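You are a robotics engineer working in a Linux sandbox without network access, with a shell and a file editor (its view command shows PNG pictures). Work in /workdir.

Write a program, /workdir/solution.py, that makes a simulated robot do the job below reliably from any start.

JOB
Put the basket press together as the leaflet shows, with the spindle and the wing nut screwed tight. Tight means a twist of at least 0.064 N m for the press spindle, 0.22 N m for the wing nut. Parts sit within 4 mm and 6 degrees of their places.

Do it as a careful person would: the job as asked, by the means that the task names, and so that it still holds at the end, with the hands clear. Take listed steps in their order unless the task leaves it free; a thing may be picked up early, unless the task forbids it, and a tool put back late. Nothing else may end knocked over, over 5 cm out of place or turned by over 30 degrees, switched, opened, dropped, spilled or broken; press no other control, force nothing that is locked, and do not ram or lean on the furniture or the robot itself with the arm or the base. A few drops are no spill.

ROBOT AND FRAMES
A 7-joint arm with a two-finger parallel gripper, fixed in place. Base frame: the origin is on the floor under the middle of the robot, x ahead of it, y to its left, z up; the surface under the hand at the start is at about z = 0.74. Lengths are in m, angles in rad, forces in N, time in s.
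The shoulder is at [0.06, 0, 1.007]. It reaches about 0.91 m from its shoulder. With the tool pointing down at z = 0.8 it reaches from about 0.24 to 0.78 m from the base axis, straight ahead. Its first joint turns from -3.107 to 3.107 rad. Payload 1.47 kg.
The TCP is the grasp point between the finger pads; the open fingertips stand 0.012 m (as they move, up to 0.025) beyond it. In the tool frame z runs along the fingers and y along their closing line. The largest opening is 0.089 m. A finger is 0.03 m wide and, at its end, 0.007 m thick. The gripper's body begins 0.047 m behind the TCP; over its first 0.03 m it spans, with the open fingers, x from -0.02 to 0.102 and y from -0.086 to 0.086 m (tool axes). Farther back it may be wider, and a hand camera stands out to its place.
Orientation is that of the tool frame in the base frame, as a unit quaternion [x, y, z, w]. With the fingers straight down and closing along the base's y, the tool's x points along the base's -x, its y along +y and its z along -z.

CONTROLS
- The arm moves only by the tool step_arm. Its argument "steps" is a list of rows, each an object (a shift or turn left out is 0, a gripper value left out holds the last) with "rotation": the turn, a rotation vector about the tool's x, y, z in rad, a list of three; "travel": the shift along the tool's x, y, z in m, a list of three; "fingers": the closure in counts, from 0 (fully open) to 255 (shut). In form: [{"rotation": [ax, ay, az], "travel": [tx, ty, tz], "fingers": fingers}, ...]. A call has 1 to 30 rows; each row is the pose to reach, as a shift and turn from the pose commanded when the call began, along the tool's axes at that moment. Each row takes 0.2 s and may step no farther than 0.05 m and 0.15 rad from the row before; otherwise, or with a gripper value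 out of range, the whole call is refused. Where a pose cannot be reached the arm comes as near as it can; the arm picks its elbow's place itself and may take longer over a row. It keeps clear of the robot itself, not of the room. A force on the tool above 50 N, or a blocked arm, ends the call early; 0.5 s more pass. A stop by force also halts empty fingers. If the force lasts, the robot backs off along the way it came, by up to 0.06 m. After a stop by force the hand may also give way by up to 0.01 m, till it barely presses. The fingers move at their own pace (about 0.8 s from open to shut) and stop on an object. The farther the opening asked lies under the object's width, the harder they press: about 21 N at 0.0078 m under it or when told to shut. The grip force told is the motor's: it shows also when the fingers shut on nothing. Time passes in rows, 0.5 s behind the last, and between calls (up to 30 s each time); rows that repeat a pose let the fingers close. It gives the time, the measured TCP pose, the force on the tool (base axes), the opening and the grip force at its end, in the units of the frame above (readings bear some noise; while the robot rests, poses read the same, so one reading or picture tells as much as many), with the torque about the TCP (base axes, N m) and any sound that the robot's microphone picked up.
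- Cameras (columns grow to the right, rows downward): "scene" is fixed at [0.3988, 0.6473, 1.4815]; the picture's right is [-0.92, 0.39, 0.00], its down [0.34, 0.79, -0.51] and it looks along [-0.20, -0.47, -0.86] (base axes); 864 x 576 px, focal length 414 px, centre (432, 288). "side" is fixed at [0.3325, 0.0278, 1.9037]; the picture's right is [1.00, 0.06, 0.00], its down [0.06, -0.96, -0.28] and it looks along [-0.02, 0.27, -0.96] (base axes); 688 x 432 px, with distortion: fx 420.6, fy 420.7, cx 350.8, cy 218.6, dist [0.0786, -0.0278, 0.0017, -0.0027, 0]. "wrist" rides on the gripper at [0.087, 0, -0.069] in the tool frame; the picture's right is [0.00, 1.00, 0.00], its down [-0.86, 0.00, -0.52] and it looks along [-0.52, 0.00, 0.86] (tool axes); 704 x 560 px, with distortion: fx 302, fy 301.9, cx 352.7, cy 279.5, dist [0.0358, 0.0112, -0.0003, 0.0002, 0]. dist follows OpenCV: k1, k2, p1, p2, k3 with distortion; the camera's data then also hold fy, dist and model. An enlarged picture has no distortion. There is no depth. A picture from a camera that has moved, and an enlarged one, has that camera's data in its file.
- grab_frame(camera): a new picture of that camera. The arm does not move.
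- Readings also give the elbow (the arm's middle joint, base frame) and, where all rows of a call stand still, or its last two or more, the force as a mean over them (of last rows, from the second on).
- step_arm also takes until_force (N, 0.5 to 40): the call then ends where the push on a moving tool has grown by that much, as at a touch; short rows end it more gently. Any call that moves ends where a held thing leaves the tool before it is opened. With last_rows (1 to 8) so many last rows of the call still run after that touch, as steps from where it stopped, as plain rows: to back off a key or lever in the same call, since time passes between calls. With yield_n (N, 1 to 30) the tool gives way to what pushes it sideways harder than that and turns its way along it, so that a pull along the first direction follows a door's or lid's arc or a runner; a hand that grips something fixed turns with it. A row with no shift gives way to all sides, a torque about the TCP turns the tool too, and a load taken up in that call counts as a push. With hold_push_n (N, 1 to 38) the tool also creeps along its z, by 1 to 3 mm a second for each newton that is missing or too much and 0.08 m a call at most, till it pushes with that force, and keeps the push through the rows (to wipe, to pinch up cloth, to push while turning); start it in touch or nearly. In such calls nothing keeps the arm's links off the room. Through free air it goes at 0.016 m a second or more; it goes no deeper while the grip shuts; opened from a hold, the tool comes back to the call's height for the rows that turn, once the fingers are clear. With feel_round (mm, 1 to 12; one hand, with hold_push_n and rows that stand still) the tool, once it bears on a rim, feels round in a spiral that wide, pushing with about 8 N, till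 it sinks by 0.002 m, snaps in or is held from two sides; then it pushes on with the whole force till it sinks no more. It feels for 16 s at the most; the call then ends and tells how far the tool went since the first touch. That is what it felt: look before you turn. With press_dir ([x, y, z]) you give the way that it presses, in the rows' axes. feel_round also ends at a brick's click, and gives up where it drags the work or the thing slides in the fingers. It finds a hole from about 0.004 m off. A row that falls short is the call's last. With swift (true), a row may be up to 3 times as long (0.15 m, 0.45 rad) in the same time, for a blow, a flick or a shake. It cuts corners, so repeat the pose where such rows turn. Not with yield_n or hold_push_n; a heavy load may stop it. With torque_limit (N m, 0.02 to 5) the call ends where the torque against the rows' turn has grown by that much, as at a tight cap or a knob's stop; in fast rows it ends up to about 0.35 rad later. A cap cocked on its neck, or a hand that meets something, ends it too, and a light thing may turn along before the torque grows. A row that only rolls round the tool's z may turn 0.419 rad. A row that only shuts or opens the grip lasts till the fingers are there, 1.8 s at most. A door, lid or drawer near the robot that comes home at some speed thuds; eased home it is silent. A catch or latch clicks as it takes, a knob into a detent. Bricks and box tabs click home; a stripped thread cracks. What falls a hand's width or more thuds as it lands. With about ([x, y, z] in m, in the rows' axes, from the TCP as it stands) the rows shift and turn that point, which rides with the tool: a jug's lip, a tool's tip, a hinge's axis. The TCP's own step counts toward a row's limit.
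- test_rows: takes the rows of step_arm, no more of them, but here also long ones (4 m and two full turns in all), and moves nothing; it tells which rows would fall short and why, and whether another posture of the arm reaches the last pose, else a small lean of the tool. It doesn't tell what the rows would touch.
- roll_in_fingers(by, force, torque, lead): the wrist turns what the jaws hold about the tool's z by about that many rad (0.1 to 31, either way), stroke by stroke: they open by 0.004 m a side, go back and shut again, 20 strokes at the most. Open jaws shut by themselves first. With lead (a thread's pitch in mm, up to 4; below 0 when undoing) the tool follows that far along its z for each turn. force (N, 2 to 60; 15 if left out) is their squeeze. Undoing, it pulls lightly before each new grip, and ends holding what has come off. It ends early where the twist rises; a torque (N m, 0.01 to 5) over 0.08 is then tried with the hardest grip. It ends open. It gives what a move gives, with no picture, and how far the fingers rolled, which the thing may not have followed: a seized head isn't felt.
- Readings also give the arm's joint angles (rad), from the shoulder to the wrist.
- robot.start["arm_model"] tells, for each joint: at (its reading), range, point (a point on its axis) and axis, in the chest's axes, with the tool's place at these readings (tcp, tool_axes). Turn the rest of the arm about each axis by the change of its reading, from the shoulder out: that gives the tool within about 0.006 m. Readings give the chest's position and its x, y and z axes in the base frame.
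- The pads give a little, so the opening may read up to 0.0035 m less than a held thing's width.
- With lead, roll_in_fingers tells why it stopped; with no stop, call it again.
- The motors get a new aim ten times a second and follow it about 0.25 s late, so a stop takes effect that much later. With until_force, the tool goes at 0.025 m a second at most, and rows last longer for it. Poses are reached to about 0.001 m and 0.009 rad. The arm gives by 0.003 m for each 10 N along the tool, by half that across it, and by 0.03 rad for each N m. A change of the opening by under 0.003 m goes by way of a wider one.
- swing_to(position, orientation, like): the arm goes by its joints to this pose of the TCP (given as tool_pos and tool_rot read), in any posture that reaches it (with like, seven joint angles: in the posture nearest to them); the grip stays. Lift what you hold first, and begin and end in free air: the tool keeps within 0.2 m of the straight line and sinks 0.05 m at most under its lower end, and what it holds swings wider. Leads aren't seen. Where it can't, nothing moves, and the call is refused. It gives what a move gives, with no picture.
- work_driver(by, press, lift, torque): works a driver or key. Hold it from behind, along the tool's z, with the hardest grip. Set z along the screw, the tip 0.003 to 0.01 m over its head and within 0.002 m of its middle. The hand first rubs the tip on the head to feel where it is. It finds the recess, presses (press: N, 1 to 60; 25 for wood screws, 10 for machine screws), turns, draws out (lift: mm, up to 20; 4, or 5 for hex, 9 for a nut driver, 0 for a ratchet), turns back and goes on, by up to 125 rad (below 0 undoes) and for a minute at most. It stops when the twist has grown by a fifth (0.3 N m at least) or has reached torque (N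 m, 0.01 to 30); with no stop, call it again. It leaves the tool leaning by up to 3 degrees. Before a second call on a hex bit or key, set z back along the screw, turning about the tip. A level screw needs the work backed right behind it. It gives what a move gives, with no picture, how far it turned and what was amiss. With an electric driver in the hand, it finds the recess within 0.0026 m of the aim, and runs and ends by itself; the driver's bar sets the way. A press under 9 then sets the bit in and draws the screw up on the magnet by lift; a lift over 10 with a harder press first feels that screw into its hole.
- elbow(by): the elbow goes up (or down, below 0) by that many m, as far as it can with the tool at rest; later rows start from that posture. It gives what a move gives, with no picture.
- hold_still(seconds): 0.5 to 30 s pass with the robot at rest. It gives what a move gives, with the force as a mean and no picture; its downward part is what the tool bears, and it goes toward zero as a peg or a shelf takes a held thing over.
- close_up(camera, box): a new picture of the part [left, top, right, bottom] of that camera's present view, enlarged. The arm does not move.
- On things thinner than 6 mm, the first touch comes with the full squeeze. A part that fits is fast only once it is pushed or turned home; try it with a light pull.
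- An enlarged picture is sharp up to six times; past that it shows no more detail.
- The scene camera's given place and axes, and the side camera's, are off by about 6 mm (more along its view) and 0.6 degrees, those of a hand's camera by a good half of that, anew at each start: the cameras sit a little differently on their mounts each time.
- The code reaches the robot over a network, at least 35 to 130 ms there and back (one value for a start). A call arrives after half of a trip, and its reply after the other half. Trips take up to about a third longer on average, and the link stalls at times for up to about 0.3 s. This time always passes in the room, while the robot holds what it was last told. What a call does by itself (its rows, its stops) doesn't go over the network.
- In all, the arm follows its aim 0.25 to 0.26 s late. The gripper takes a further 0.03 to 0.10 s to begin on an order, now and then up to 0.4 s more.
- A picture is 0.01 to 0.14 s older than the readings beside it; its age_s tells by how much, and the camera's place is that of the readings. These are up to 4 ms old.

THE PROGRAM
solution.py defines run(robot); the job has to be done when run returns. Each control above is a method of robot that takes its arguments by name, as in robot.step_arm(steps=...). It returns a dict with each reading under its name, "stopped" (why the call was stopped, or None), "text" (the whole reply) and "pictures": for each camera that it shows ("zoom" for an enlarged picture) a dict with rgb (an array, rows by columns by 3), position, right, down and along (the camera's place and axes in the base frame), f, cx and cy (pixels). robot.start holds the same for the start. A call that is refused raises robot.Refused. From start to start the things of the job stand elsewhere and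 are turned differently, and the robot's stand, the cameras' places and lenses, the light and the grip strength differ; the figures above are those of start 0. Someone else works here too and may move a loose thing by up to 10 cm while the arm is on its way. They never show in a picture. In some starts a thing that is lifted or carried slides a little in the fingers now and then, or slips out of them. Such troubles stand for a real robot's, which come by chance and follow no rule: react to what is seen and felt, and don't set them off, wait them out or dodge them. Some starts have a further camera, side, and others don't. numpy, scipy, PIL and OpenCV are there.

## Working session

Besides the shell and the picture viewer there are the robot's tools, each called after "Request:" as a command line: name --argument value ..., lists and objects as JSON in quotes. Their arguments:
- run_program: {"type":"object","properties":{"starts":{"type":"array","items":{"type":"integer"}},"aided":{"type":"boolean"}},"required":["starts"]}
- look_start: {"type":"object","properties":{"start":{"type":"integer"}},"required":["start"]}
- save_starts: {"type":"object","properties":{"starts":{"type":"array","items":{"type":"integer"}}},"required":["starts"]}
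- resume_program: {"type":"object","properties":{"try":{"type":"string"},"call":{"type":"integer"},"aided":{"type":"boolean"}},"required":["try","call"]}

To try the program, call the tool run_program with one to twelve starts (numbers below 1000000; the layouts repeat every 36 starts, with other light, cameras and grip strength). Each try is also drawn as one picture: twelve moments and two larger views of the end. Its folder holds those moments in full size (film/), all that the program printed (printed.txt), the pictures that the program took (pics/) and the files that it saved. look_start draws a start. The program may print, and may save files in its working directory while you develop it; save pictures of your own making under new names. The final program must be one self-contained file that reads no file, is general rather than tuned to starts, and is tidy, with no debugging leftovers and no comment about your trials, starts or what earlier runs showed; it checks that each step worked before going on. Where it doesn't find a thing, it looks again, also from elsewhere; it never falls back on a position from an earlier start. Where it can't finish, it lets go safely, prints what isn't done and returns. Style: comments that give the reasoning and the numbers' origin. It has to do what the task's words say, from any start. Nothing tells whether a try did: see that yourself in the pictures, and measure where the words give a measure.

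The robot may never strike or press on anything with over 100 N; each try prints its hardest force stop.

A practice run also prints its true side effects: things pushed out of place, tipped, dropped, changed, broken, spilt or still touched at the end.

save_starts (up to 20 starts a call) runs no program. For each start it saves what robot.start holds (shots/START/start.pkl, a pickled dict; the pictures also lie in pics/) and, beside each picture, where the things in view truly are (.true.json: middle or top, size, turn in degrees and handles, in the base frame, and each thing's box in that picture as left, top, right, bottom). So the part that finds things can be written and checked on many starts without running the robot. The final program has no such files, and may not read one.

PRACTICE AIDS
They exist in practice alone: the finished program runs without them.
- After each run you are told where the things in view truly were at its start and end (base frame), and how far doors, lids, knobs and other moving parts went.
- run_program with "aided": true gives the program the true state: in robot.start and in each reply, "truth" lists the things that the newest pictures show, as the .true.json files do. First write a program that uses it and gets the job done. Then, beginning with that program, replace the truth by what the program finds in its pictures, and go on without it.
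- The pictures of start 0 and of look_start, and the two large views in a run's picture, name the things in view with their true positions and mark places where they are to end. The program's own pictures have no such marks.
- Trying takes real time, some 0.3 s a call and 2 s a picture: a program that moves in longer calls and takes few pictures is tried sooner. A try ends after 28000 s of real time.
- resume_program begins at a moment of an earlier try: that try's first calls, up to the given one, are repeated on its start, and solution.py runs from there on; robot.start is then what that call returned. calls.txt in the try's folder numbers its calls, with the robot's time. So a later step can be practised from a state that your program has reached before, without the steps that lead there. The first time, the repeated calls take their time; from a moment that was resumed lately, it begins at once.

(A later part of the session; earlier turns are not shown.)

```bash
cd /workdir/dev; cat src/40_bench.py src/50_arm.py
```

```text
# ---------------------------------------------------------------------------
# What stands where
# ---------------------------------------------------------------------------

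class Thing:
    """A part, the rack or the stand.

    seat is its pose in its base (a thing, the arm, or None for the table), depth how far it sticks in there.
    """

    def __init__(self, name, shape):
        self.name, self.shape = name, shape
        self.put(None)

    @property
    def known(self):
        return self.seat is not None and (not isinstance(self.base, Thing) or self.base.known)

    @property
    def pose(self):
        return self.seat if self.base is None else self.base.pose @ self.seat

    def put(self, seat, base=None, depth=0.0):
        self.seat, self.base, self.depth = seat, base, depth


SEATED_PLAY = [0.0015, 0.0015, 0.003, 0.03, 0.03, 0.03]        # how far a part in its seat may well be off
VOXEL = 5 * CELL


def by_shoulder(shape, T, views):
    """A fallen stave looks alike from both ends but for its shoulder: turn T to where that shows."""
    edges = shape.edges
    marks = edges[(edges[:, 2] > shape.height - 0.001) & (abs(edges[:, 0] + 0.044) < 0.0055)]
    shifts = np.outer(np.linspace(-0.002, 0.002, 9), T[:3, 0])
    ends = [T, T @ spin(PI)]
    scores = [sum(agreement(view, moved(marks, end), shifts, 0).sum(1) for view in views).max() for end in ends]
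    log('ends', len(marks), len(views), *scores)  #dev
    return ends[np.argmax(scores)]


def by_taper(T, views):
    """A fallen spindle looks alike from both ends but for its taper: turn T so. views show the end ahead and the other."""
    shifts = np.array(list(itertools.product(*[spaced(-0.004, 0.004, 0.00025)] * 2, [0])))
    ends = [T @ spin(angle) @ pose((SPINDLE_LENGTH / 2, 0, FALLEN_SPINDLE.height / 2)) for angle in (0, PI)]
    ahead, behind = (np.subtract(*(agreement(view, moved(spindle_end(taper), end), shifts, 0).mean(1).max()
                                   for taper in (TAPER, CHAMFER))) for end, view in zip(ends, views))
    log('taper', ahead, behind)  #dev
    return T @ spin(PI * (ahead > behind))


def ways_to_lie(thing):
    """The shapes that a thing may have on the table. The spindle can't stand by itself."""
    standing = thing.shape.standing
    return [shape for shape in (standing, *FALLEN) if shape.standing is standing and shape is not SPINDLE]


class Bench:
    """All that is known of the table: the kit, and the room that other things take up."""

    def __init__(self):
        self.pan, self.rack, self.stand = Thing('pan', PAN), Thing('rack', RACK), Thing('stand', STAND)
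        self.disc, self.hoop = Thing('drain disc', DISC), Thing('hoop', HOOP)
        self.follower, self.spindle = Thing('follower', FOLLOWER), Thing('spindle', SPINDLE)
        self.washer, self.nut = Thing('washer', WASHER), Thing('wing nut', NUT)
        self.blocks = [Thing('block', BLOCK) for _ in range(2)]
        self.staves = [Thing('stave', STAVE) for _ in RACK_HOLES]
        for stave, hole in zip(self.staves, RACK_HOLES):
            stave.put(pose((*hole, RACK_FLOOR)), self.rack, RACK_TOP - RACK_FLOOR)
        self.spindle.put(pose(STAND_FLOOR * UP), self.stand, STAND_TOP - STAND_FLOOR)
        # Large things first: once they are found, their colour can't be taken for a smaller one's.
        self.things = [self.pan, self.rack, self.follower, self.stand, self.hoop, self.disc, self.nut, self.washer,
                       *self.blocks, self.spindle, *self.staves]
        self.tint = self.table = self.room = None

    def within(self, thing):
        return [other for other in self.things if other.base is thing]

    def solids(self, *but):
        return joined(thing.shape.solids.at(thing.pose) for thing in self.things
                      if thing.known and thing not in but and thing.base not in but)

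    def whole(self, thing):
        """The shape of a thing with all that it holds."""
        shape = copy.copy(thing.shape)
        for part in self.within(thing):
            shape.solids = shape.solids + part.shape.solids.at(part.seat)
            shape.edges = np.vstack([shape.edges, moved(part.shape.edges, part.seat)])
            shape.flanks = [*shape.flanks, *(flank + part.seat[2, 3] * np.array([0, 1, 0, 1])
                                             for flank in part.shape.flanks)]
        return shape

    def fit(self, thing, T, views, within, rise=0.0):
        """The best pose near T of a thing that stands on the table, and its support."""
        shape, others = self.whole(thing), self.solids(thing)
        seen = edges_in(views, shape, T, others)
        views = [view for view, _ in sorted(seen, key=lambda pair: -len(pair[1]) * pair[0].scale(T[:3, 3]))[:3]]
        turns = shape.period / 2 if thing is self.nut else min(within / shape.radius, shape.period / 2)
        T = search(shape, T, views, others, [within, within, 0, 0, 0, turns])
        if rise:
            T = search(shape, T, views, others, [0.006, 0.006, rise, 0, 0, 0])
        free = [0.004, 0.004, rise, 0, 0, turns]
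        if shape.standing is STAVE and thing.shape in FALLEN:
            T = by_shoulder(shape, refine(shape, T, views, others, free)[0], views)
        return refine(shape, T, views, others, free)

    def fit_held(self, thing, view, hold):
        """The pose of a held part that reaches so far into the fingers, and its support.

        Between the pads it can slide down and swing about the closing line; the nut can also turn on its hub.
        A slide toward the camera would hardly show, so none is looked for.
        """
        T, shape, others = view.tool @ thing.seat, thing.shape, self.solids(thing)
        jaws, swing = upright(view.pinch, np.arctan2(view.tool[1, 1], view.tool[0, 1]) - PI / 2), 0.3
        if thing is self.nut:
            T, swing = search(shape, T, [view], others, [0, 0, 0, 0, 0, 0.6], T), 0.6
        slid = search(shape, T, [view], others, [0, 0, (-hold, 0.008), 0, 0, 0], jaws, 0.001)
        swung = search(shape, T, [view], others, [0, 0, (-hold, 0.008), 0, swing, 0], jaws)
        swung = search(shape, swung, [view], others, [0, 0, 0.004, 0, 0.04, 0], jaws, 0.001)
        return likeliest([refine(shape, start, [view], others, [0.001, 0.001, 0.003, 0.01, 0.05, 0.01], jaws, 0.002)
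                          for start in (T, slid, swung)], 0.03)

    def fit_seated(self, thing, views, turns=0.0):
        """The pose of a part that was set into its seat, and its support. It may have stuck higher up, or askew."""
        T, shape, others = thing.pose, thing.shape, self.solids(thing)
        T = search(shape, T, views, others, [0, 0, 0, 0, 0, turns])
        stuck = search(shape, T, views, others, [0, 0, (0.004, np.clip(thing.depth, 0.02, 0.06)), 0, 0, 0], step=0.001)
        askew = search(shape, T, views, others, [0, 0, (0.002, 0.02), 0.14, 0.14, 0])
        return likeliest([refine(shape, start, views, others, SEATED_PLAY) for start in (T, stuck, askew)], 0.06)

    def by_spout(self, T, views):
        """The pan looks the same every 30 degrees but for its spout: turn T to where that shows red."""
        spout = list(itertools.product((0.112, 0.118), (-0.008, 0, 0.008), [0.052]))
        return max((T @ spin(k * PI / 6) for k in range(12)), key=lambda T: sum(
            sample(colours_of(view, self.tint)['red'], view.pixels(apply(T, spout))).sum() for view in views))

    def likely(self):
        """Weights for the map's cells: once the table is known, what seems to lie off it counts for less."""
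        if self.table is None:
            return 1
        top = cv2.morphologyEx((self.table > 0).astype('u1'), cv2.MORPH_CLOSE, np.ones((5, 5)))
        return cv2.resize(0.5 + 0.5 * top, (len(MAP_Y), len(MAP_X)))

    def best_match(self, thing, views):
        """The likeliest pose of a thing all over these views and its support; None and 0 if nothing will do."""
        others, best, most = self.solids(thing), (None, 0), 0
        for score, T in candidates(thing.shape, views, self.tint, others, self.likely()):
            T, support = self.fit(thing, T, views, 0.01)
            if thing is self.pan:
                T = search(PAN, T, views, others, [0.002, 0.002, 0, 0, 0, PI / 12])
                T, support = self.fit(thing, self.by_spout(T, views), views, 0.004)
            log('cand', round(thing.shape.height, 3), score, support, T[:2, 3], yaw_of(T)) if thing.shape.standing in (STAVE, SPINDLE) and support > 0.3 else None  #dev
            if support > thing.shape.sure and support + score > most and others.gap(thing.shape.solids.at(T)) > -0.004:
                best, most = (T, support), support + score
        return best

    def alike(self, thing, shape):
        """The solids of the other things that have this shape's colour."""
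        return joined(other.shape.solids.at(other.pose) for other in self.things
                      if other is not thing and other.shape.colour == shape.colour)

    def patches(self, thing, views):
        """Points at which one of these views shows a patch of the thing's colour, the likeliest first."""
        found = [match for shape in ways_to_lie(thing) for view in views
                 for match in candidates(shape, [view], self.tint, self.alike(thing, shape), self.likely())]
        points = []
        for _, T in sorted(found, key=lambda match: 0.7 * apart(match[1], thing.pose) - match[0]):
            if all(length(T[:3, 3] - point) > 0.08 for point in points):
                points.append(T[:3, 3])
        return points

    def best_aslant(self, thing, views):
        """Like best_match, for a thing that has fallen onto another, in two near views from opposite sides."""
        shape, others, best = thing.shape, self.solids(thing), (None, 0)
        found = [match for z in TABLE + np.arange(0, 0.08, 0.012)
                 for match in candidates(shape, views, self.tint, self.alike(thing, shape), self.likely(), z, 1)]
        for _, T in sorted(found, key=lambda match: -match[0])[:3]:
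            yaw = 0.15 if shape.period else 0
            for ranges, step in ([0.008, 0.008, 0.008, 0.5, 0.5, yaw], 0.004), ([0.003] * 3 + [0.15, 0.1, yaw], 0.0015):
                T = search(shape, T, views, others, ranges, T @ pose(shape.height / 2 * UP), step)
            T, support = refine(shape, T, views, others, [0.003] * 3 + [0.1, 0.1, yaw], T)
            if shape.standing is STAVE and shape in FALLEN:
                T, support = refine(shape, by_shoulder(shape, T, views), views, others, [0.003] * 3 + [0.1] * 3, T)
            solids = shape.solids.at(T)
            gap = min(others.gap(solids), solids.skin[:, 2].min() - TABLE)
            log('aslant', round(shape.height, 3), _, support, gap, T[:3, 3], np.degrees(rotvec(turn(2, -yaw_of(T)) @ T[:3, :3])), yaw_of(T))  #dev
            if support > max(best[1], shape.sure) and abs(gap) < 0.005:        # it rests on something
                best = T, support
        return best

    def spot(self, thing, views, aslant=False):
        """Look for a thing, standing or fallen. Sets its shape and pose and tells whether it was found."""
        before, matches = thing.shape, {}
        for shape in ways_to_lie(thing):
            thing.shape = shape
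            matches[shape] = self.best_aslant(thing, views) if aslant else self.best_match(thing, views)
        shape = max(matches, key=lambda shape: matches[shape][1])
        T, support = matches[shape]
        thing.shape = shape if support else before
        if support:
            thing.put(T)
        return support > 0

    def calibrate(self, views):
        """How the camera sits on its mount: so that views from all sides agree on the pan."""
        first, marks = self.pan.pose, PAN.edges[::12, :3]
        fits = [(view, *self.fit(self.pan, first, [view], 0.02, rise=0.016)) for view in views]
        fits = [(view, view.pixels(apply(T, marks))) for view, T, support in fits if support > SURE]
        if len(fits) < 4:
            return None

        def placed(x):
            return first @ upright((x[6], x[7], 0), x[8])

        def misses(x):
            for view in views:
                view.correct(x[:6])
            return np.concatenate([view.pixels(apply(placed(x), marks)) - pixels for view, pixels in fits]).ravel()

        x = least_squares(misses, np.zeros(9), x_scale=0.01, loss='soft_l1').x
        error = x[:6].copy()
        T, support = refine(PAN, placed(x), [view for view, _ in fits], Solids(), [0.003, 0.003, 0, 0, 0, 0.03],
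                            error=error)
        for view in views:
            view.correct(error)
        self.pan.put(self.by_spout(T, views))
        return error if support > SURE else None

    def take_tint(self, views):
        """The table's tint, from all round the pan."""
        around = apply(self.pan.pose, np.vstack([circle(radius, 0)[:, :3] for radius in (0.14, 0.16, 0.18)]))
        pixels = [(view, view.pixels(around)) for view in views]
        self.tint = np.median(np.vstack([sample(view.image, u)[view.shows(u), 1:] for view, u in pixels]), 0)
        for view in views:
            view.colours = None

    def map_room(self, views):
        """Whatever stands on the table and is no part of the kit: the room through which no view sees either."""
        kit = self.solids()
        heights = TABLE + np.arange(0.005, 0.45, VOXEL)
        voxels = np.stack(np.meshgrid(MAP_X[::5], MAP_Y[::5], heights, indexing='ij'), -1)
        free, seen = False, False
        for view in views:
            colours = colours_of(view, self.tint)
            table = cv2.medianBlur((colours['bare'] > 0.5).astype('u1'), 9)      # drops seams and grain
            clear = np.maximum(table, view.mask(kit, int(0.012 * view.scale(self.pan.pose[:3, 3]))) * colours['seen'])
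            pixels = view.pixels(voxels.reshape(len(voxels), -1, 3))
            free = free | (sample(clear.astype('f4'), pixels) > 0.5).reshape(voxels.shape[:3])
            seen = seen | (sample(colours['seen'], view.pixels(voxels[:, :, 0])) > 0.5)
        bare = map_of(views, self.tint, 'bare', TABLE, kit)[::5, ::5] > 0.5
        _, labels = cv2.connectedComponents(cv2.morphologyEx(bare.astype('u1'), cv2.MORPH_OPEN, np.ones((3, 3))))
        cells = np.argwhere(labels == np.bincount(labels[labels > 0]).argmax())
        top = np.zeros(bare.shape, 'u1')
        cv2.fillConvexPoly(top, cv2.boxPoints(cv2.minAreaRect(cells[:, ::-1].astype('f4'))).round().astype('i4'), 1)
        # The outermost 4 cm are left out, lest the floor beyond the edge be taken for a thing on the table.
        taken = np.logical_and.accumulate(~free, 2) & (seen & (distance_transform_edt(top) * VOXEL > 0.04))[..., None]
        self.room = (distance_transform_edt(~taken) - 0.5) * VOXEL
        self.table = distance_transform_edt(top * free[..., 0]) * VOXEL

    def room_at(self, points):
        """How far these points are from things that are no part of the kit."""
        return map_coordinates(self.room, ((points - [MAP_X[0], MAP_Y[0], TABLE + 0.005]) / VOXEL).T,
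                               order=1, mode='nearest')


# ---------------------------------------------------------------------------
# Moving
# ---------------------------------------------------------------------------

LEAST_SLACK = 0.008     # a fully stretched arm is clumsy
MOST_ROLL = 2.3         # of the hand against the arm: the last joint's 3.1 rad, less what the elbow's swing takes
MOST_LEAN = 1.1


class Mishap(Exception):
    """A step went wrong; it may be tried again."""


def eased(T, pivot):
    """T, or if the arm can't reach that, T leaning outward about pivot (tool frame) till it can."""
    frame = upright(apply(T, pivot), polar(T[:3, 3])[1])
    for _ in range(100):
        if slack(T) >= LEAST_SLACK:
            break
        T = nudged(T, np.r_[0, 0, 0, 0, -0.008, 0], frame)
    return T


def straight(A, B):
    """Poses close together on the straight way from A to B."""
    step = np.r_[(inverse(A) @ B)[:3, 3], rotvec(inverse(A) @ B)]
    count = int(max(length(step[:3]) / 0.001, length(step[3:]) / 0.01)) + 1
    return [nudged(A, step * k / count, A) for k in range(1, count + 1)]


def swung(corners, pitch):
    """Poses about pitch apart on the way through these corners that the arm's joints like best."""
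    path = [corners[0]]
    for a, b in zip(*(map(to_joint_like, some) for some in (corners, corners[1:]))):
        count = int(max(length((b - a)[:3] * [1, max(a[0], b[0]), 1]), 0.25 * length((b - a)[3:])) / pitch) + 1
        path += [from_joint_like(c) for c in np.linspace(a, b, count + 1)[1:]]
    return path


class Arm:
    def __init__(self, robot):
        self.robot = robot
        self.error = np.zeros(6)       # how the camera sits on its mount
        self.bias = np.zeros(3)        # of the pose readings against the camera's place, by which all is measured
        self.pivot = np.zeros(3)       # the foot of what is held, in the tool frame
        self.read(robot.start)

    def read(self, reply):
        self.reply, self.width = reply, reply['gripper_width']
        self.told = pose(reply['tool_pos'], Rotation.from_quat(reply['tool_rot']).as_matrix())

    def call(self, control, **arguments):
        """Use a control that gives readings. Tells why the call was stopped, if it was."""
        try:
            self.read(getattr(self.robot, control)(**arguments))
        except self.robot.Refused as refusal:
            raise Mishap(str(refusal)) from refusal
        return self.reply.get('stopped')

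    @property
    def pose(self):
        return shifted(self.told, self.bias)

    def step(self, rows, **how):
        """Rows as poses in the tool frame."""
        steps = [dict(travel=row[:3, 3].tolist(), rotation=rotvec(row).tolist()) for row in rows]
        return self.call('step_arm', steps=steps, **how)

    def follow(self, path, pace=0.045, **how):
        """Go along a path of close poses, in rows as long as pace and the robot allow."""
        while path:
            path, rows = straight(self.pose, path[0]) + path[1:], [self.pose]
            while path and len(rows) <= 30:
                T = path.pop(0)
                if not path or not close(rows[-1], path[0], pace, 0.135):
                    rows.append(T)
            if self.step([inverse(rows[0]) @ T for T in rows[1:]], **how):
                return self.reply['stopped']
            if not close(rows[-1], self.pose, 0.015, 0.08):
                return 'the arm fell short'
        return None

    def line(self, *corners, pace=0.02, **how):
        path = [T for A, B in zip((self.pose, *corners), corners) for T in straight(A, B)]
        return self.follow([eased(T, self.pivot) for T in path], pace, **how)

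    def lift(self, by, **how):
        return self.line(shifted(self.pose, by * UP), **how)

    def settle(self, T):
        """A move ends 1 to 3 mm off; go after what is left."""
        for _ in range(3):
            left = inverse(self.pose) @ eased(T, self.pivot)
            if length(apply(left, self.pivot) - self.pivot) < 0.0005 and length(rotvec(left)) < 0.006:
                break
            self.line(T)

    def roll(self, angle, lead=0.0, pace=0.41, **how):
        """Turn about the tool's own z, which may go 0.419 rad a row, and advance by lead for each turn."""
        angles = np.linspace(0, angle, int(abs(angle) / pace) + 2)[1:]
        return self.step([upright(lead * one / (2 * PI) * UP, one) for one in angles], **how)

    def unwind(self):
        """Turn the last joint back to the middle of its range."""
        return self.roll(-self.reply['joint angles'][6])

    def press(self, force, **how):
        """Push straight down with this force for a second."""
        return self.step([np.eye(4)] * 5, hold_push_n=force, press_dir=(-self.pose[2, :3]).tolist(), **how)

    def fingers(self, width):
        counts = int(round(255 * (1 - np.clip(width / OPEN, 0, 1))))
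        self.call('step_arm', steps=[dict(fingers=counts)])

    def untangle(self, empty):
        """A wrist that is bent backward may come forward by half a turn of the forearm, and then meets its stop.

        So an empty hand is brought back to the usual posture by the joints, high above everything; a hand
        that holds something only when it has come to that.
        """
        joints = self.reply['joint angles']
        if (any if empty else all)([abs(joints[4]) > PI / 2, joints[5] < 0.2]):
            self.lift(max(0.01, 1.17 - self.pose[2, 3]))
            heading = polar(self.pose[:3, 3])[1]
            T = hand_pose(cartesian(0.5, heading, 1.2), heading)
            log('swing from', np.array(joints), np.array(self.reply['joint angles']))  #dev
            self.call('swing_to', position=T[:3, 3].tolist(), orientation=Rotation.from_matrix(T[:3, :3]).as_quat().tolist(),
                      like=[heading, 0, 0, 1.6, 0, 1.6, 0])
            log('swung to', np.array(self.reply['joint angles']), self.reply['stopped'])  #dev

    def raise_elbow(self):
        """The arm lets its elbow drift aside, which uses up the wrist's roll and brings the forearm low."""
        if forearm_line(self.pose)[-1, 2] - self.reply['elbow'][2] > 0.025:
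            self.call('elbow', by=0.3)

    def look(self, points=None):
        """A picture of the wrist camera, enlarged round these points, or whole."""
        low, high = np.zeros(2), np.array(PICTURE, float)
        if points is not None:
            local = apply(inverse(self.pose @ MOUNT), points)
            pixels = np.clip(local[:, :2] / np.maximum(local[:, 2:], 0.02) * FOCUS + high / 2, low, high)
            size = high * np.clip(((np.ptp(pixels, axis=0) + 60) / high).max(), 0.4, 1)
            low = np.clip((pixels.min(0) + pixels.max(0) - size) / 2, 0, high - size)
            high = low + size
        reply = self.robot.close_up(camera='wrist', box=[int(edge) for edge in (*low, *high)])
        view = View(reply['pictures']['zoom'], self.width, self.error)
        self.bias = view.tool[:3, 3] - self.told[:3, 3]
        return view
```

```bash
cd /workdir/dev; cat src/60_plan.py
```

```text
# ---------------------------------------------------------------------------
# Choosing grips and ways
# ---------------------------------------------------------------------------

# seat: the tool in the part's frame; width: of the part there; opening: of the jaws beforehand;
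# skew: by so much the part will turn as the jaws close; cost: how much worse it is than the part's best grips.
Grip = collections.namedtuple('Grip', 'seat width opening skew cost', defaults=[0.0, 0.0])
# seat: the part in the frame of base (None: the table); depth: from so far above its seat something guides it;
# short: it may be let go so far above its seat, and slides down the rest.
Goal = collections.namedtuple('Goal', 'base seat depth short', defaults=[0.0, 0.0])

LET_GO = 0.007      # by so much the jaws open to let go: more than the pads' give, less than the staves' spacing

STRIDE = 0.025      # between the poses at which a way is checked

ALL_ROUND = np.arange(24) * PI / 12
TILTS = np.radians([0, 4, 8, 14, 20, 28, 36, 44, 52, 60])


def grips_at(xy, yaws, width, floor, tilts=(*TILTS, *-TILTS[1:6]), play=0.009, cost=0.0):
    """Grips with the pads on the part at xy, and the fingers' lowest corner at floor above its underside.

    The pads are set by a point 11 mm behind the fingertips, so that a leaning hand too has the part
    well within them. play is the room on each side before they close.
    """
    grips = []
    for yaw, tilt in itertools.product(yaws, tilts):
        T = hand_pose((*xy, floor + 0.011 * np.cos(tilt) + 0.015 * abs(np.sin(tilt))), yaw, tilt)
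        grips.append(Grip(T @ pose((0.011 - fingertip(width)) * UP), width, width + 2 * play, cost=cost))
    return grips


def wall_grips(radius, width, floor):
    """Grips across a round wall; its curve adds to the width that flat pads meet."""
    return [grip for angle in ALL_ROUND for grip in grips_at(
        radius * level(angle)[:2], [angle - PI / 2, angle + PI / 2], width + 0.015 ** 2 / (2 * radius), floor)]


def raising_grips(shape):
    """For a fallen part: aslant, so that the hand leans the other way once it stands; mid-way, lest it swing."""
    ways = [(0, [0.65, 0.78, 0.9])]
    if shape.standing is STAVE:        # from this side, the long spindle would point at the camera and hide its foot
        ways.append((PI, [-0.49]))
    return [grip for x in (0, -0.015) for yaw, tilts in ways
            for grip in grips_at((x, 0), [yaw], shape.width, 0.002, tilts, play=0.007)]


# Each part is taken as low as the fingers may go, both where it stands and where it belongs.
GRIPS = {
    DISC: grips_at((0, 0), ALL_ROUND, 0.028, 0.005),
    # Low down, the fingers' links pass a neighbour only if they are set off from it; between two they must stay above.
    STAVE: [grip for x, floor, cost in ((0.004, 0.048, 0), (-0.004, 0.048, 0), (0, 0.069, 0.4))
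            for grip in grips_at((x, 0), [0, PI], 0.012, floor, cost=cost)],
    # By an ear; with the ring behind the fingers, the camera sees little of it.
    HOOP: [grip for ear, yaw, cost in ((-1, 0, 0), (1, PI, 0), (-1, PI, 0.5), (1, 0, 0.5))
           for grip in grips_at((ear * 0.0865, 0), [yaw], 0.014, 0.002, cost=cost)],
    FOLLOWER: grips_at((0, 0), ALL_ROUND, 0.042, 0.054),
    SPINDLE: grips_at((0, 0), ALL_ROUND, 0.016, 0.14),
    BLOCK: grips_at((0, 0), ALL_ROUND, 0.052, 0.003),
    WASHER: grips_at((0, 0), ALL_ROUND, 0.038, 0.002),
    # Higher up than might be: the nearer the pads are to its mouth, the more a small miss of the spindle tips it.
    NUT: grips_at((0, 0), [0, PI], 0.030, 0.012),
    **{shape: raising_grips(shape) for shape in FALLEN},
}
# Good enough to bring a part to a better place, though not to fit it.
FETCHING = {
    **{shape: [grip for x in (0, -0.02, 0.02, -0.04, 0.04)
               for grip in grips_at((x, 0), [0, PI], shape.width, 0.002, play=0.005, cost=10 * abs(x))] for shape in FALLEN},
    HOOP: wall_grips(0.0667, 0.003, 0.002),
    NUT: [grip._replace(opening=OPEN, skew=skew, cost=0.1 * abs(skew))
          for grip in GRIPS[NUT] for skew in (-0.9, -0.6, -0.3, 0.3, 0.6, 0.9)],
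}


def pose_of(goal):
    return goal.seat if goal.base is None else goal.base.pose @ goal.seat


def strain(T, rise):
    """How ill it suits the arm to work at T and up to rise above it; infinite if it can't."""
    lean, roll = PI - lean_of(T), abs(roll_of(T))
    spare = min(slack(T), slack(shifted(T, rise * UP)))
    if spare < LEAST_SLACK or roll > MOST_ROLL or lean > MOST_LEAN or polar(wrist_of(T))[0] < 0.12:
        return np.inf
    return lean + 0.03 * roll ** 2 + 0.1 * ramp(-spare, -0.025, -LEAST_SLACK)


def clearances(bench, kit, hand, T):
    """How far the hand at T and the forearm keep from the kit, and from other things."""
    hand, forearm = hand.at(T), forearm_line(T)
    return (min(kit.gap(hand), kit.distance(forearm).min() - 0.06, forearm[:, 2].min() - TABLE - 0.055),
            min(bench.room_at(hand.skin).min(), bench.room_at(forearm).min() - 0.06))


def way_to(bench, kit, hand, pivot, start, end, laden):
    """Corners of a way up, across and down: the lowest on which all keeps well clear, if need be nearer the robot."""
    # No way can keep farther from other things than its ends do.
    allowed = np.array([0, max(0, 0.035 - min(clearances(bench, kit, hand, T)[1] for T in (start, end)))])

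    def clear(T, floor=TABLE):
        T = eased(T, pivot)
        return min(*(allowed + clearances(bench, kit, hand, T)), apply(T, hand.skin)[:, 2].min() - floor)

    best, most, lowest = None, -np.inf, max(start[2, 3], end[2, 3])
    for top, inward in itertools.product(lowest + np.arange(0, max(0.01, 1.2 - lowest), STRIDE), (0, 0.06, 0.13)):
        a, b = (to_joint_like(at_height(T, top)) for T in (start, end))
        corners = [a + share * (b - a) for share in (0, 0.15, 0.85, 1)]
        for corner in corners[1:3]:
            corner[0] = min(corner[0], max(0.4, corner[0] - inward))
        across, least = swung([from_joint_like(corner) for corner in corners], STRIDE), np.inf
        for T in across:
            least = min(least, clear(T))
            if least < most + 0.003:
                break
        else:
            best, most = across, least
        if most > 0.018:
            break
    if laden:
        # A part that is carried low has not far to fall: climb only for what is in the way, a stride ahead, at 45 degrees.
        heights, top = [start[2, 3]], best[0][2, 3]
        for T in best:
            heights.append(next((z for z in np.arange(heights[-1], top, 0.01)
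                                 if clear(at_height(T, z), TABLE + 0.02) > STRIDE), top))
        ahead = np.r_[heights[2:], top]
        best = [at_height(T, (ahead[k:] - STRIDE * np.arange(len(ahead) - k)).max()) for k, T in enumerate(best)]
    return [start, *best, end]


def free_spots(bench, thing, keep_off=None):
    """Goals on bare table, as far from all else and as easy to reach as may be."""
    kit, body = bench.solids(thing), 0.7 * thing.shape.radius      # ears and wings can be turned to where there is room
    cells = np.stack(np.meshgrid(MAP_X[::5], MAP_Y[::5], [TABLE], indexing='ij'), -1)[bench.table > body + 0.025, 0]
    reach = length(cells[:, :2] - SHOULDER[:2])
    room = np.minimum(kit.distance(cells + 0.01 * UP), bench.room_at(cells)) - body
    score = np.minimum(room, 0.1) - 0.5 * np.maximum(reach - 0.6, 0)
    usable = (reach > 0.33) & (reach < 0.74) & (room > 0.012)
    if keep_off:
        usable &= length(cells - keep_off.pose[:3, 3]) > 0.25       # so far back even a leaning hand passes above
    spots = []
    while len(spots) < 6 and usable.any():
        spots.append(cells[np.where(usable, score, -np.inf).argmax()])
        usable &= length(cells - spots[-1]) > 0.05
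    seats = [upright(spot, yaw) for spot in spots for yaw in ALL_ROUND[::2]]
    return [Goal(None, seat) for seat in seats if kit.gap(thing.shape.solids.at(seat)) > 0.008]


class Plan:
    """Chooses how to move a part, as things stand or as if some were not there."""

    def __init__(self, bench, thing, *absent):
        self.bench, self.thing, self.kit = bench, thing, bench.solids(thing, *absent)
        self.known = {}

    def once(self, function, T, *more):
        key = (function, np.round(T, 4).tobytes(), *more)
            self.known[key] = function(T, *more)

    def crowding(self, T, width):
        """How tight it is for the hand to come down to T; infinite if it would touch the kit or the table.

        Other things are known only roughly, so they make a pose dear but never rule it out.
        """
        if HAND.at(T).skin[:, 2].min() < TABLE + 0.008:
            return np.inf
        hand = HAND + finger_solids(round(width, 3))
        gap, room = np.min([clearances(self.bench, self.kit, hand, shifted(T, rise * UP))
                            for rise in (0, 0.015, 0.04, 0.08)], 0)
        return np.inf if gap < 0.001 else 0.6 * ramp(-gap, -0.012, 0) ** 2 + 3 * ramp(-room, -0.03, 0.03) ** 2

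    def best(self, start, grips, goals, suits=lambda goal: True):
        """The grip and the goal that suit the arm best, or None if none will do. Without a start, the part is held."""
        options, places = [], [shifted(pose_of(goal), goal.short * UP) for goal in goals]
        for grip in grips:
            take = start and pose_of(start) @ spin(grip.skew) @ grip.seat
            first = strain(take, start.depth) + grip.cost if start else 0
            if first < np.inf:
                options += [(first + self.once(strain, place @ grip.seat, goal.depth - goal.short), grip, take, k)
                            for k, (goal, place) in enumerate(zip(goals, places))]
        best, least, suited = None, np.inf, functools.lru_cache(None)(lambda k: suits(goals[k]))
        for cost, grip, take, k in sorted(options, key=lambda option: option[0]):
            if cost >= least:
                break
            if start:
                cost += self.once(self.crowding, take, grip.opening)
            if cost < least:
                cost += self.once(self.crowding, places[k] @ grip.seat, grip.width + LET_GO)
            if cost < least and suited(k):
                best, least = (grip, goals[k]), cost
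        return best

    def can_take(self, place):
        shape = self.thing.shape
        return self.best(place, GRIPS[shape] + FETCHING.get(shape, []), [place])

    def holders(self):
        """The free places in the stand or the rack for a part of this kind."""
        bench, shape = self.bench, self.thing.shape
        if shape.standing is SPINDLE:
            goals = [Goal(bench.stand, upright(STAND_FLOOR * UP, yaw), STAND_TOP - STAND_FLOOR) for yaw in ALL_ROUND]
        else:
            holes = [upright((*hole, RACK_FLOOR), yaw) for hole in RACK_HOLES for yaw in (0, PI)]
            goals = [Goal(bench.rack, hole, RACK_TOP - RACK_FLOOR) for hole in holes
                     if all(apart(hole, other.seat) > 0.01 for other in bench.within(bench.rack))]
        return [goal._replace(seat=goal.seat @ inverse(shape.rest)) for goal in goals]

    def stopovers(self):
        """Places where the part can be set down, to take it anew."""
        return self.holders() if self.thing.shape in (STAVE, SPINDLE) else free_spots(self.bench, self.thing)

    def first_leg(self, goals):
        """A grip and one of these goals; or, where no grip serves both ends, a place on the way to change it."""
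        thing, grips = self.thing, GRIPS[self.thing.shape]
        start = Goal(thing.base, thing.seat, thing.depth)
        if thing.shape in FALLEN:          # it is stood up in its holder first
            goals = self.holders()

        def helps(stop):
            return not close(pose_of(stop), thing.pose, 0.02, 0.2) and self.best(stop, grips, goals)

        return (self.best(start, grips, goals)
                or self.best(start, grips + FETCHING.get(thing.shape, []), self.stopovers(), helps))
```

```bash
cd /workdir/dev; cat src/70_job.py
```

```text
# ---------------------------------------------------------------------------
# Handling a part
# ---------------------------------------------------------------------------

SAG = 0.015        # room under a carried part, should it slide in the fingers


class GiveUp(Exception):
    """The job can't be finished."""


def expect(stopped):
    if stopped:
        raise Mishap(stopped.split(';')[0])


def believed(shape, T, support, expected):
    """Whether a fit is to be believed. Of a thing that is just where it was expected, less need show."""
    return support > shape.sure or support > 0.7 * shape.sure and close(T, expected, 0.002, 0.02)


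class Worker:
    """The arm at the bench: it finds, takes, carries and sets down."""

    def __init__(self, robot):
        self.arm, self.bench = Arm(robot), Bench()
        self.held = self.grip = None
        self.goal = None               # for which the held part was taken
        self.tries = 0                 # at setting it down

    # ----- getting about -----

    def travel(self, T):
        """Through free air to T."""
        arm, hand = self.arm, HAND + finger_solids(round(self.arm.width, 3))
        arm.untangle(empty=not self.held)
        if self.held:
            hand += self.held.shape.solids.at(self.held.seat) + self.held.shape.solids.at(
                inverse(arm.pose) @ shifted(self.held.pose, -SAG * UP))
        corners = [arm.pose, T]
        if self.bench.room is not None:
            kit = self.bench.solids(*filter(None, [self.held]))
            corners = way_to(self.bench, kit, hand, arm.pivot, arm.pose, T, laden=bool(self.held))
        log('way', *[round(T[2, 3], 2) for T in corners[::3]]) if self.held else None  #dev
        expect(arm.follow([eased(one, arm.pivot) for one in swung(corners, 0.004)], 0.03 if self.held else 0.045))

    def view_from(self, point, roll, tilt, distance, around=0.13):
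        """A picture with this point in its middle."""
        bench, T = self.bench, hand_pose(point, polar(point)[1] + roll, tilt)
        for farther in np.arange(0, 0.2, 0.02):
            T = shifted(T, point - apply(T @ MOUNT, (distance + farther) * UP))
            if bench.room is None or min(clearances(bench, bench.solids(), HAND + finger_solids(OPEN), T)) > 0.02:
                break
        self.travel(T)
        return self.arm.look(apply(pose(point), around * DRUM * [1, 1, 0.23]))

    def overview(self, distance, heading, z=1.24):
        """A picture straight down from high above everything."""
        self.travel(hand_pose(cartesian(distance, heading, z - 0.1), heading, 0.52))
        return self.arm.look()

    def look_at(self, *things):
        """A picture from where the hand is, enlarged round these things."""
        return self.arm.look(np.vstack([thing.shape.solids.at(thing.pose).skin for thing in things if thing]))

    # ----- keeping track -----

    def track(self, thing, view):
        """Bring the pose of a thing on the table up to date. Tells whether the view shows it."""
        T, support = self.bench.fit(thing, thing.pose, [view], 0.005)
        log('track', thing.name, support, 1000 * (T - thing.pose)[:2, 3], wrap(yaw_of(T) - yaw_of(thing.pose)))  #dev
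        seen = believed(thing.shape, T, support, thing.pose)
        if seen:
            thing.put(T)
        return seen

    def search_for(self, thing):
        """Look for a thing that isn't where it was: from above that place, then from farther round.

        If it doesn't lie flat on the table, it may have fallen onto something: look closely at what has its colour.
        """
        bench, (distance, heading), views = self.bench, polar(thing.pose[:3, 3]), []
        for nearer, aside in [(0, 0), (0.1, 0.3), (0.1, -0.3), (0.25, 0.7), (0.25, -0.7)]:
            views.append(self.overview(np.clip(distance - nearer, 0.35, 0.66), heading + aside))
            # In one view, a stave that stands looks much like one that lies.
            if len(views) > (thing in bench.staves) and bench.spot(thing, views[-2:]):
                return True
        return any(bench.spot(thing, [self.view_from(point + 0.02 * UP, roll, 0.2, 0.33) for roll in (1.3, -1.3)], True)
                   for point in bench.patches(thing, views)[:3])

    def find(self, thing):
        if not self.search_for(thing):
            raise GiveUp(f'the {thing.name} is nowhere to be seen')
        if thing.shape is FALLEN_SPINDLE:      # the wing nut finds its thread only from the tapered end
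            ends = apply(thing.pose, np.outer([0.5, -0.5], [SPINDLE_LENGTH, 0, 0]))
            thing.put(by_taper(thing.pose, [self.view_from(end, 0.0, 0.5, 0.18, 0.02) for end in ends]))
        log('found', thing.name, thing.pose[:3, 3], yaw_of(thing.pose), round(thing.shape.height, 3))  #dev

    def in_hand(self, view):
        """Bring the seat of the held part up to date. Tells whether the view shows it."""
        thing = self.held
        if thing.shape is SPINDLE and abs(thing.seat[2, 2]) < 0.85:
            # Held aslant, its upper end is out of sight and a slide looks like a swing; so its way down is only felt.
            return not self.dropped()
        T, support = self.bench.fit_held(thing, view, self.top_of(thing) - self.tips())
        d = inverse(view.tool) @ T @ inverse(thing.seat)  #dev
        log('in hand', thing.name, support, 1000 * d[:3, 3], np.degrees(rotvec(d)), 1000 * self.arm.width)  #dev
        seen = believed(thing.shape, T, support, view.tool @ thing.seat)
        if seen:
            thing.put(inverse(view.tool) @ T, self.arm)
            self.arm.pivot = thing.seat[:3, 3]
        return seen

    def measure(self, thing, views, turns=0.0):
        """Where these views show a part that was set down, and its support."""
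        self.track(thing.base, views[-1])
        T, support = self.bench.fit_seated(thing, views, turns)
        log('measure', thing.name, support, 1000 * (T - thing.pose)[:3, 3], np.degrees(rotvec(T @ inverse(thing.pose))))  #dev
        return T, support

    def seated(self, thing):
        """Whether a part sits where it was put, by less than the task allows. If not, find out where it is."""
        views, best, most = [], None, 0
        for roll in (None, 1.0, -1.0):
            middle = apply(thing.pose, thing.shape.height / 2 * UP)
            views.append(self.view_from(middle, roll, 0.1, 0.26) if roll else self.look_at(thing, thing.base))
            T, support = self.measure(thing, views[-2:])
            if support > most:
                best, most = T, support
            # Two views judge the height better than one, but mustn't overrule it with a much poorer fit.
            if support > max(SURE, most - 0.08) and close(T, thing.pose, 0.0035, 0.08):
                return True
            log('NOT SEATED')  #dev
        if most > SURE:
            thing.put(inverse(thing.base.pose) @ best, thing.base, thing.depth)
        elif believed(thing.shape, T, support, thing.pose):
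            return True
        else:
            self.find(thing)
        return False

    # ----- taking -----

    def passing(self, thing, grip):
        """From how far above this grip the fingers pass the part's top."""
        tips = finger_solids(round(grip.opening, 3)).at(spin(grip.skew) @ grip.seat).at(thing.pose).skin[:, 2].min()
        return thing.shape.solids.at(thing.pose).skin[:, 2].max() + 0.006 - tips

    def take(self, thing, grip):
        """Go to a part, see that it is still there, and grip it."""
        arm, whole, planned = self.arm, thing.base or thing, thing.pose
        T = planned @ spin(grip.skew) @ grip.seat
        arm.fingers(grip.opening)
        self.travel(shifted(T, max(0.07, self.passing(thing, grip) + 0.03) * UP))
        if not self.track(whole, arm.look()):
            self.find(whole)
        elif close(planned, thing.pose, 0.008, 0.3):
            return self.grasp(thing, grip)
        raise Mishap(f'the {whole.name} has moved')

    def grasp(self, thing, grip):
        arm, T = self.arm, thing.pose @ spin(grip.skew) @ grip.seat
        expect(arm.line(shifted(T, self.passing(thing, grip) * UP), T, until_force=6))
        arm.settle(T)
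        arm.fingers(grip.width - 0.012)        # 8 mm under the width gives the full squeeze
        log('gripped', 1000 * arm.width, 1000 * (arm.pose - T)[:3, 3], arm.reply['wrist_force'], arm.reply['grip_force'])  #dev
        if not -0.0035 < arm.width - grip.width < 0.002:
            arm.fingers(grip.opening)
            raise Mishap(f'the fingers missed the {thing.name}')

    def pick(self, thing, grip, goal):
        arm, depth = self.arm, thing.depth
        log('take', thing.name, thing.pose[:3, 3], 'pick', to_joint_like(thing.pose @ spin(grip.skew) @ grip.seat), 'place', to_joint_like(pose_of(goal) @ grip.seat), goal.base and goal.base.name)  #dev
        self.take(thing, grip)
        seat = inverse(arm.pose) @ thing.pose @ spin(grip.skew)
        seat[1, 3] = inverse(grip.seat)[1, 3]          # the jaws have centred it
        if goal.base:                                  # a fallen part that is to be stood up counts as standing from now on
            rest, thing.shape = thing.shape.rest, thing.shape.standing
            seat, grip, goal = seat @ rest, grip._replace(seat=inverse(rest) @ grip.seat), goal._replace(seat=goal.seat @ rest)
        thing.put(seat, arm)
        self.held, self.grip, self.goal, self.tries, arm.pivot = thing, grip, goal, 0, seat[:3, 3]
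        expect(arm.lift(depth + 0.012, pace=0.008))

    def pick_for(self, thing, goals):
        """Pick a part up for one of these goals; or, if other parts stand in the hand's way, one of those."""
        bench = self.bench
        loose = sorted((other for other in bench.things if other.base is None and other.shape in GRIPS
                        and other is not thing), key=lambda other: apart(other.pose, thing.pose))
        for count in range(len(loose[:3]) + 1):
            leg = Plan(bench, thing, *loose[:count]).first_leg(goals)
            if leg and count:
                other = loose[count - 1]
                leg = Plan(bench, other).first_leg(free_spots(bench, other, keep_off=thing))
            if leg:
                return self.pick(other if count else thing, *leg)
        raise GiveUp(f"the {thing.name} stands where the hand can't take it")

    # ----- setting down -----

    def top_of(self, base):
        return max(thing.shape.solids.at(thing.pose).skin[:, 2].max() for thing in [base, *self.bench.within(base)])

    def tips(self):
        """The height of the fingers' lowest corner."""
        return finger_solids(round(self.arm.width, 3)).at(self.arm.pose).skin[:, 2].min()

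    def hold_at(self, goal, rise):
        """The tool's pose that has the held part so far above its goal."""
        return shifted(pose_of(goal), rise * UP) @ inverse(self.held.seat)

    def goal_for(self, goals):
        """The best of these goals for the part as it sits in the fingers, or else a place to change the grip."""
        plan, grips = Plan(self.bench, self.held), [self.grip._replace(seat=inverse(self.held.seat), skew=0.0)]
        goals = goals if self.goal.base is self.bench.pan else [self.goal]
        leg = plan.best(None, grips, goals) or plan.best(None, grips, plan.stopovers())
        if not leg:
            raise GiveUp(f"the {self.held.name} sits in the fingers so that it can't be set down")
        return leg[1]

    def aim(self, goals):
        """Bring the held part over one of these goals, and see both in one picture."""
        for _ in range(5):
            goal = self.goal_for(goals)
            base, planned = goal.base, self.hold_at(goal, 0)
            top = TABLE + 0.02 if base is None else self.top_of(base)
            self.travel(self.hold_at(goal, top + 0.02 + SAG - pose_of(goal)[2, 3]))
            view = self.look_at(self.held, base)
            if not self.in_hand(view):
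                raise Mishap(f"the {self.held.name} doesn't sit in the fingers as it was taken")
            if base and not self.track(base, view):
                self.find(base)
            elif close(planned, self.hold_at(goal, 0), 0.006, 0.05):
                return goal
        raise Mishap(f"the {self.held.name} and its place don't keep still")

    def above(self, goal):
        """How far the held part is above the height at which it may be let go."""
        return self.held.pose[2, 3] - pose_of(goal)[2, 3] - goal.short

    def steer(self):
        """The nut's round hub swings freely between the pads, so on the spindle it leans to where the hand is off.

        Take that back and go on down. Tells whether it was needed.
        """
        arm, nut = self.arm, self.held
        if not self.in_hand(self.look_at(nut)):
            raise Mishap(f"the {nut.name} doesn't sit in the fingers as it was taken")
        if lean_of(nut.pose) < 0.06:
            return False
        lever = self.tips() + PINCH - nut.pose[2, 3]
        log('steer', np.degrees(lean_of(nut.pose)), 1000 * lever)  #dev
        T = shifted(arm.pose, 0.002 * UP - lever * nut.pose[:3, 2] * [1, 1, 0])
        arm.settle(T)
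        arm.line(shifted(T, -0.015 * UP), pace=0.004, until_force=5)
        return True

    def lower(self, goal, feel):
        """Set the held part into its seat; with feel, it is moved about on the rim till it sinks in."""
        arm = self.arm
        mouth = self.hold_at(goal, goal.depth + 0.004)
        expect(arm.line(mouth, until_force=6))
        arm.settle(mouth)
        mark('mouth', self, goal)  #dev
        # On till it bears, even if it has slid less in the fingers than it seemed to.
        slid = max(0, (self.hold_at(goal, 0) - pose_of(goal) @ self.grip.seat)[2, 3])
        stopped = arm.line(self.hold_at(goal, goal.short - 0.002 if goal.short else -0.004 - slid), pace=0.004, until_force=5)
        log('lowered', bool(stopped), 1000 * self.above(goal), 1000 * (self.held.pose - pose_of(goal))[:2, 3], arm.reply['wrist_force'])  #dev
        for _ in range(8):
            if self.dropped():
                raise Mishap(f'the {self.held.name} has left the fingers')
            if self.held.shape is NUT and goal.base and self.steer():
                continue
            left = self.above(goal)
            if left < 0.003 or goal.short and left < 0.02:
                return
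            # It binds, as the hand is stiff and a little off. Let the hand give way sideways, or open the way by feel.
            arm.press(8, **(dict(feel_round=4) if feel else dict(yield_n=2)))
            log('pushed', arm.reply['stopped'], 1000 * self.above(goal), 1000 * (self.held.pose - pose_of(goal))[:2, 3], arm.reply['wrist_force'])  #dev
            if left - self.above(goal) < 0.002:
                break
        # It may be down all the same, having slid in the fingers; and if it is well guided, it will go on by itself.
        self.in_hand(arm.look())
        if self.above(goal) > max(0.006, goal.depth - 0.045) or lean_of(self.held.pose) > 0.15:
            raise Mishap(f"the {self.held.name} doesn't go down")

    def let_go(self, goal):
        self.arm.fingers(self.grip.width + LET_GO)
        self.held.put(goal.seat, goal.base, goal.depth)
        self.held, self.arm.pivot = None, np.zeros(3)

    def withdraw(self, thing, by=0.03):
        """Up, till the fingertips are so far above this thing."""
        expect(self.arm.lift(max(0.005, self.top_of(thing) + by - self.tips()), pace=0.012))

    def set_down(self, goals):
        """Put the held part in one of these goals, or else aside. Tells whether it is now in the press."""
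        thing = self.held
        self.tries += 1
        goal = self.aim(goals if self.tries <= 3 else [])
        self.lower(goal, feel=self.tries == 3)
        left = max(0, self.above(goal))
        self.let_go(goal)
        self.withdraw(thing, 0.03 + left)
        seated = goal.base and self.seated(thing)
        if not goal.base and not self.track(thing, self.look_at(thing)):
            self.find(thing)
        self.arm.raise_elbow()
        return seated and goal.base is self.bench.pan

    def fit(self, thing, goals):
        """Bring a part to one of these goals, or at least a stage nearer. Tells whether it is there."""
        if any(thing.base is goal.base and np.allclose(thing.seat, goal.seat) for goal in goals):
            return self.seated(thing)          # it was let go or lost right above its place
        if not self.held:
            self.pick_for(thing, goals)
        return self.set_down(goals if self.held is thing else [])

    # ----- mishaps -----

    def dropped(self):
        """Whether the jaws have shut as far as they were told to, so that nothing is between them."""
        return self.held and self.arm.width < max(0, self.grip.width - 0.012) + 0.0015

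    def recover(self):
        """After a mishap, get the hand clear and find out how things stand."""
        arm, goal, lost = self.arm, self.goal, self.dropped() and self.held
        mark('mishap', self)  #dev
        self.arm.robot.grab_frame(camera='scene')  #dev
        arm.look()  #dev
        if lost:
            if goal.base is self.bench.pan and apart(lost.pose, pose_of(goal)) < 0.015:
                lost.put(goal.seat, goal.base, goal.depth)
            else:
                lost.put(upright((*lost.pose[:2, 3], TABLE), yaw_of(lost.pose)))
            self.held, arm.pivot = None, np.zeros(3)
        elif not self.held and arm.reply['grip_force'] > 3:
            arm.fingers(arm.width + LET_GO)
        arm.lift(0.03, pace=0.008)
        arm.raise_elbow()
        if lost and not lost.base:
            self.find(lost)

    def persist(self, name, step):
        """Repeat a step till it tells that it is done."""
        shaken = False
        for _ in range(14):
            try:
                if shaken:
                    self.recover()
                    shaken = False
                mark('step ' + name, self) if self.bench.room is not None else None  #dev
                if step():
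                    return
            except Mishap as mishap:
                print(f'{name}: {mishap}')
                log('MISHAP', name, mishap, 1000 * self.arm.width, self.arm.pose[:3, 3], self.arm.reply['wrist_force'])  #dev
                shaken = True
        raise GiveUp(f'too many mishaps with {name}')

    def leave(self):
        """Put down what is held, in a free place if that can be done and else where the hand is, and get clear."""
        arm = self.arm
        for _ in range(2):
            with contextlib.suppress(GiveUp, Mishap):
                if self.held and not self.dropped():
                    self.set_down([])
        with contextlib.suppress(Mishap):
            if self.held and not self.dropped():
                arm.lift(TABLE - arm.pose[2, 3], until_force=4)
            arm.fingers(arm.width + 2 * LET_GO)
            arm.lift(0.1, pace=0.012)
```

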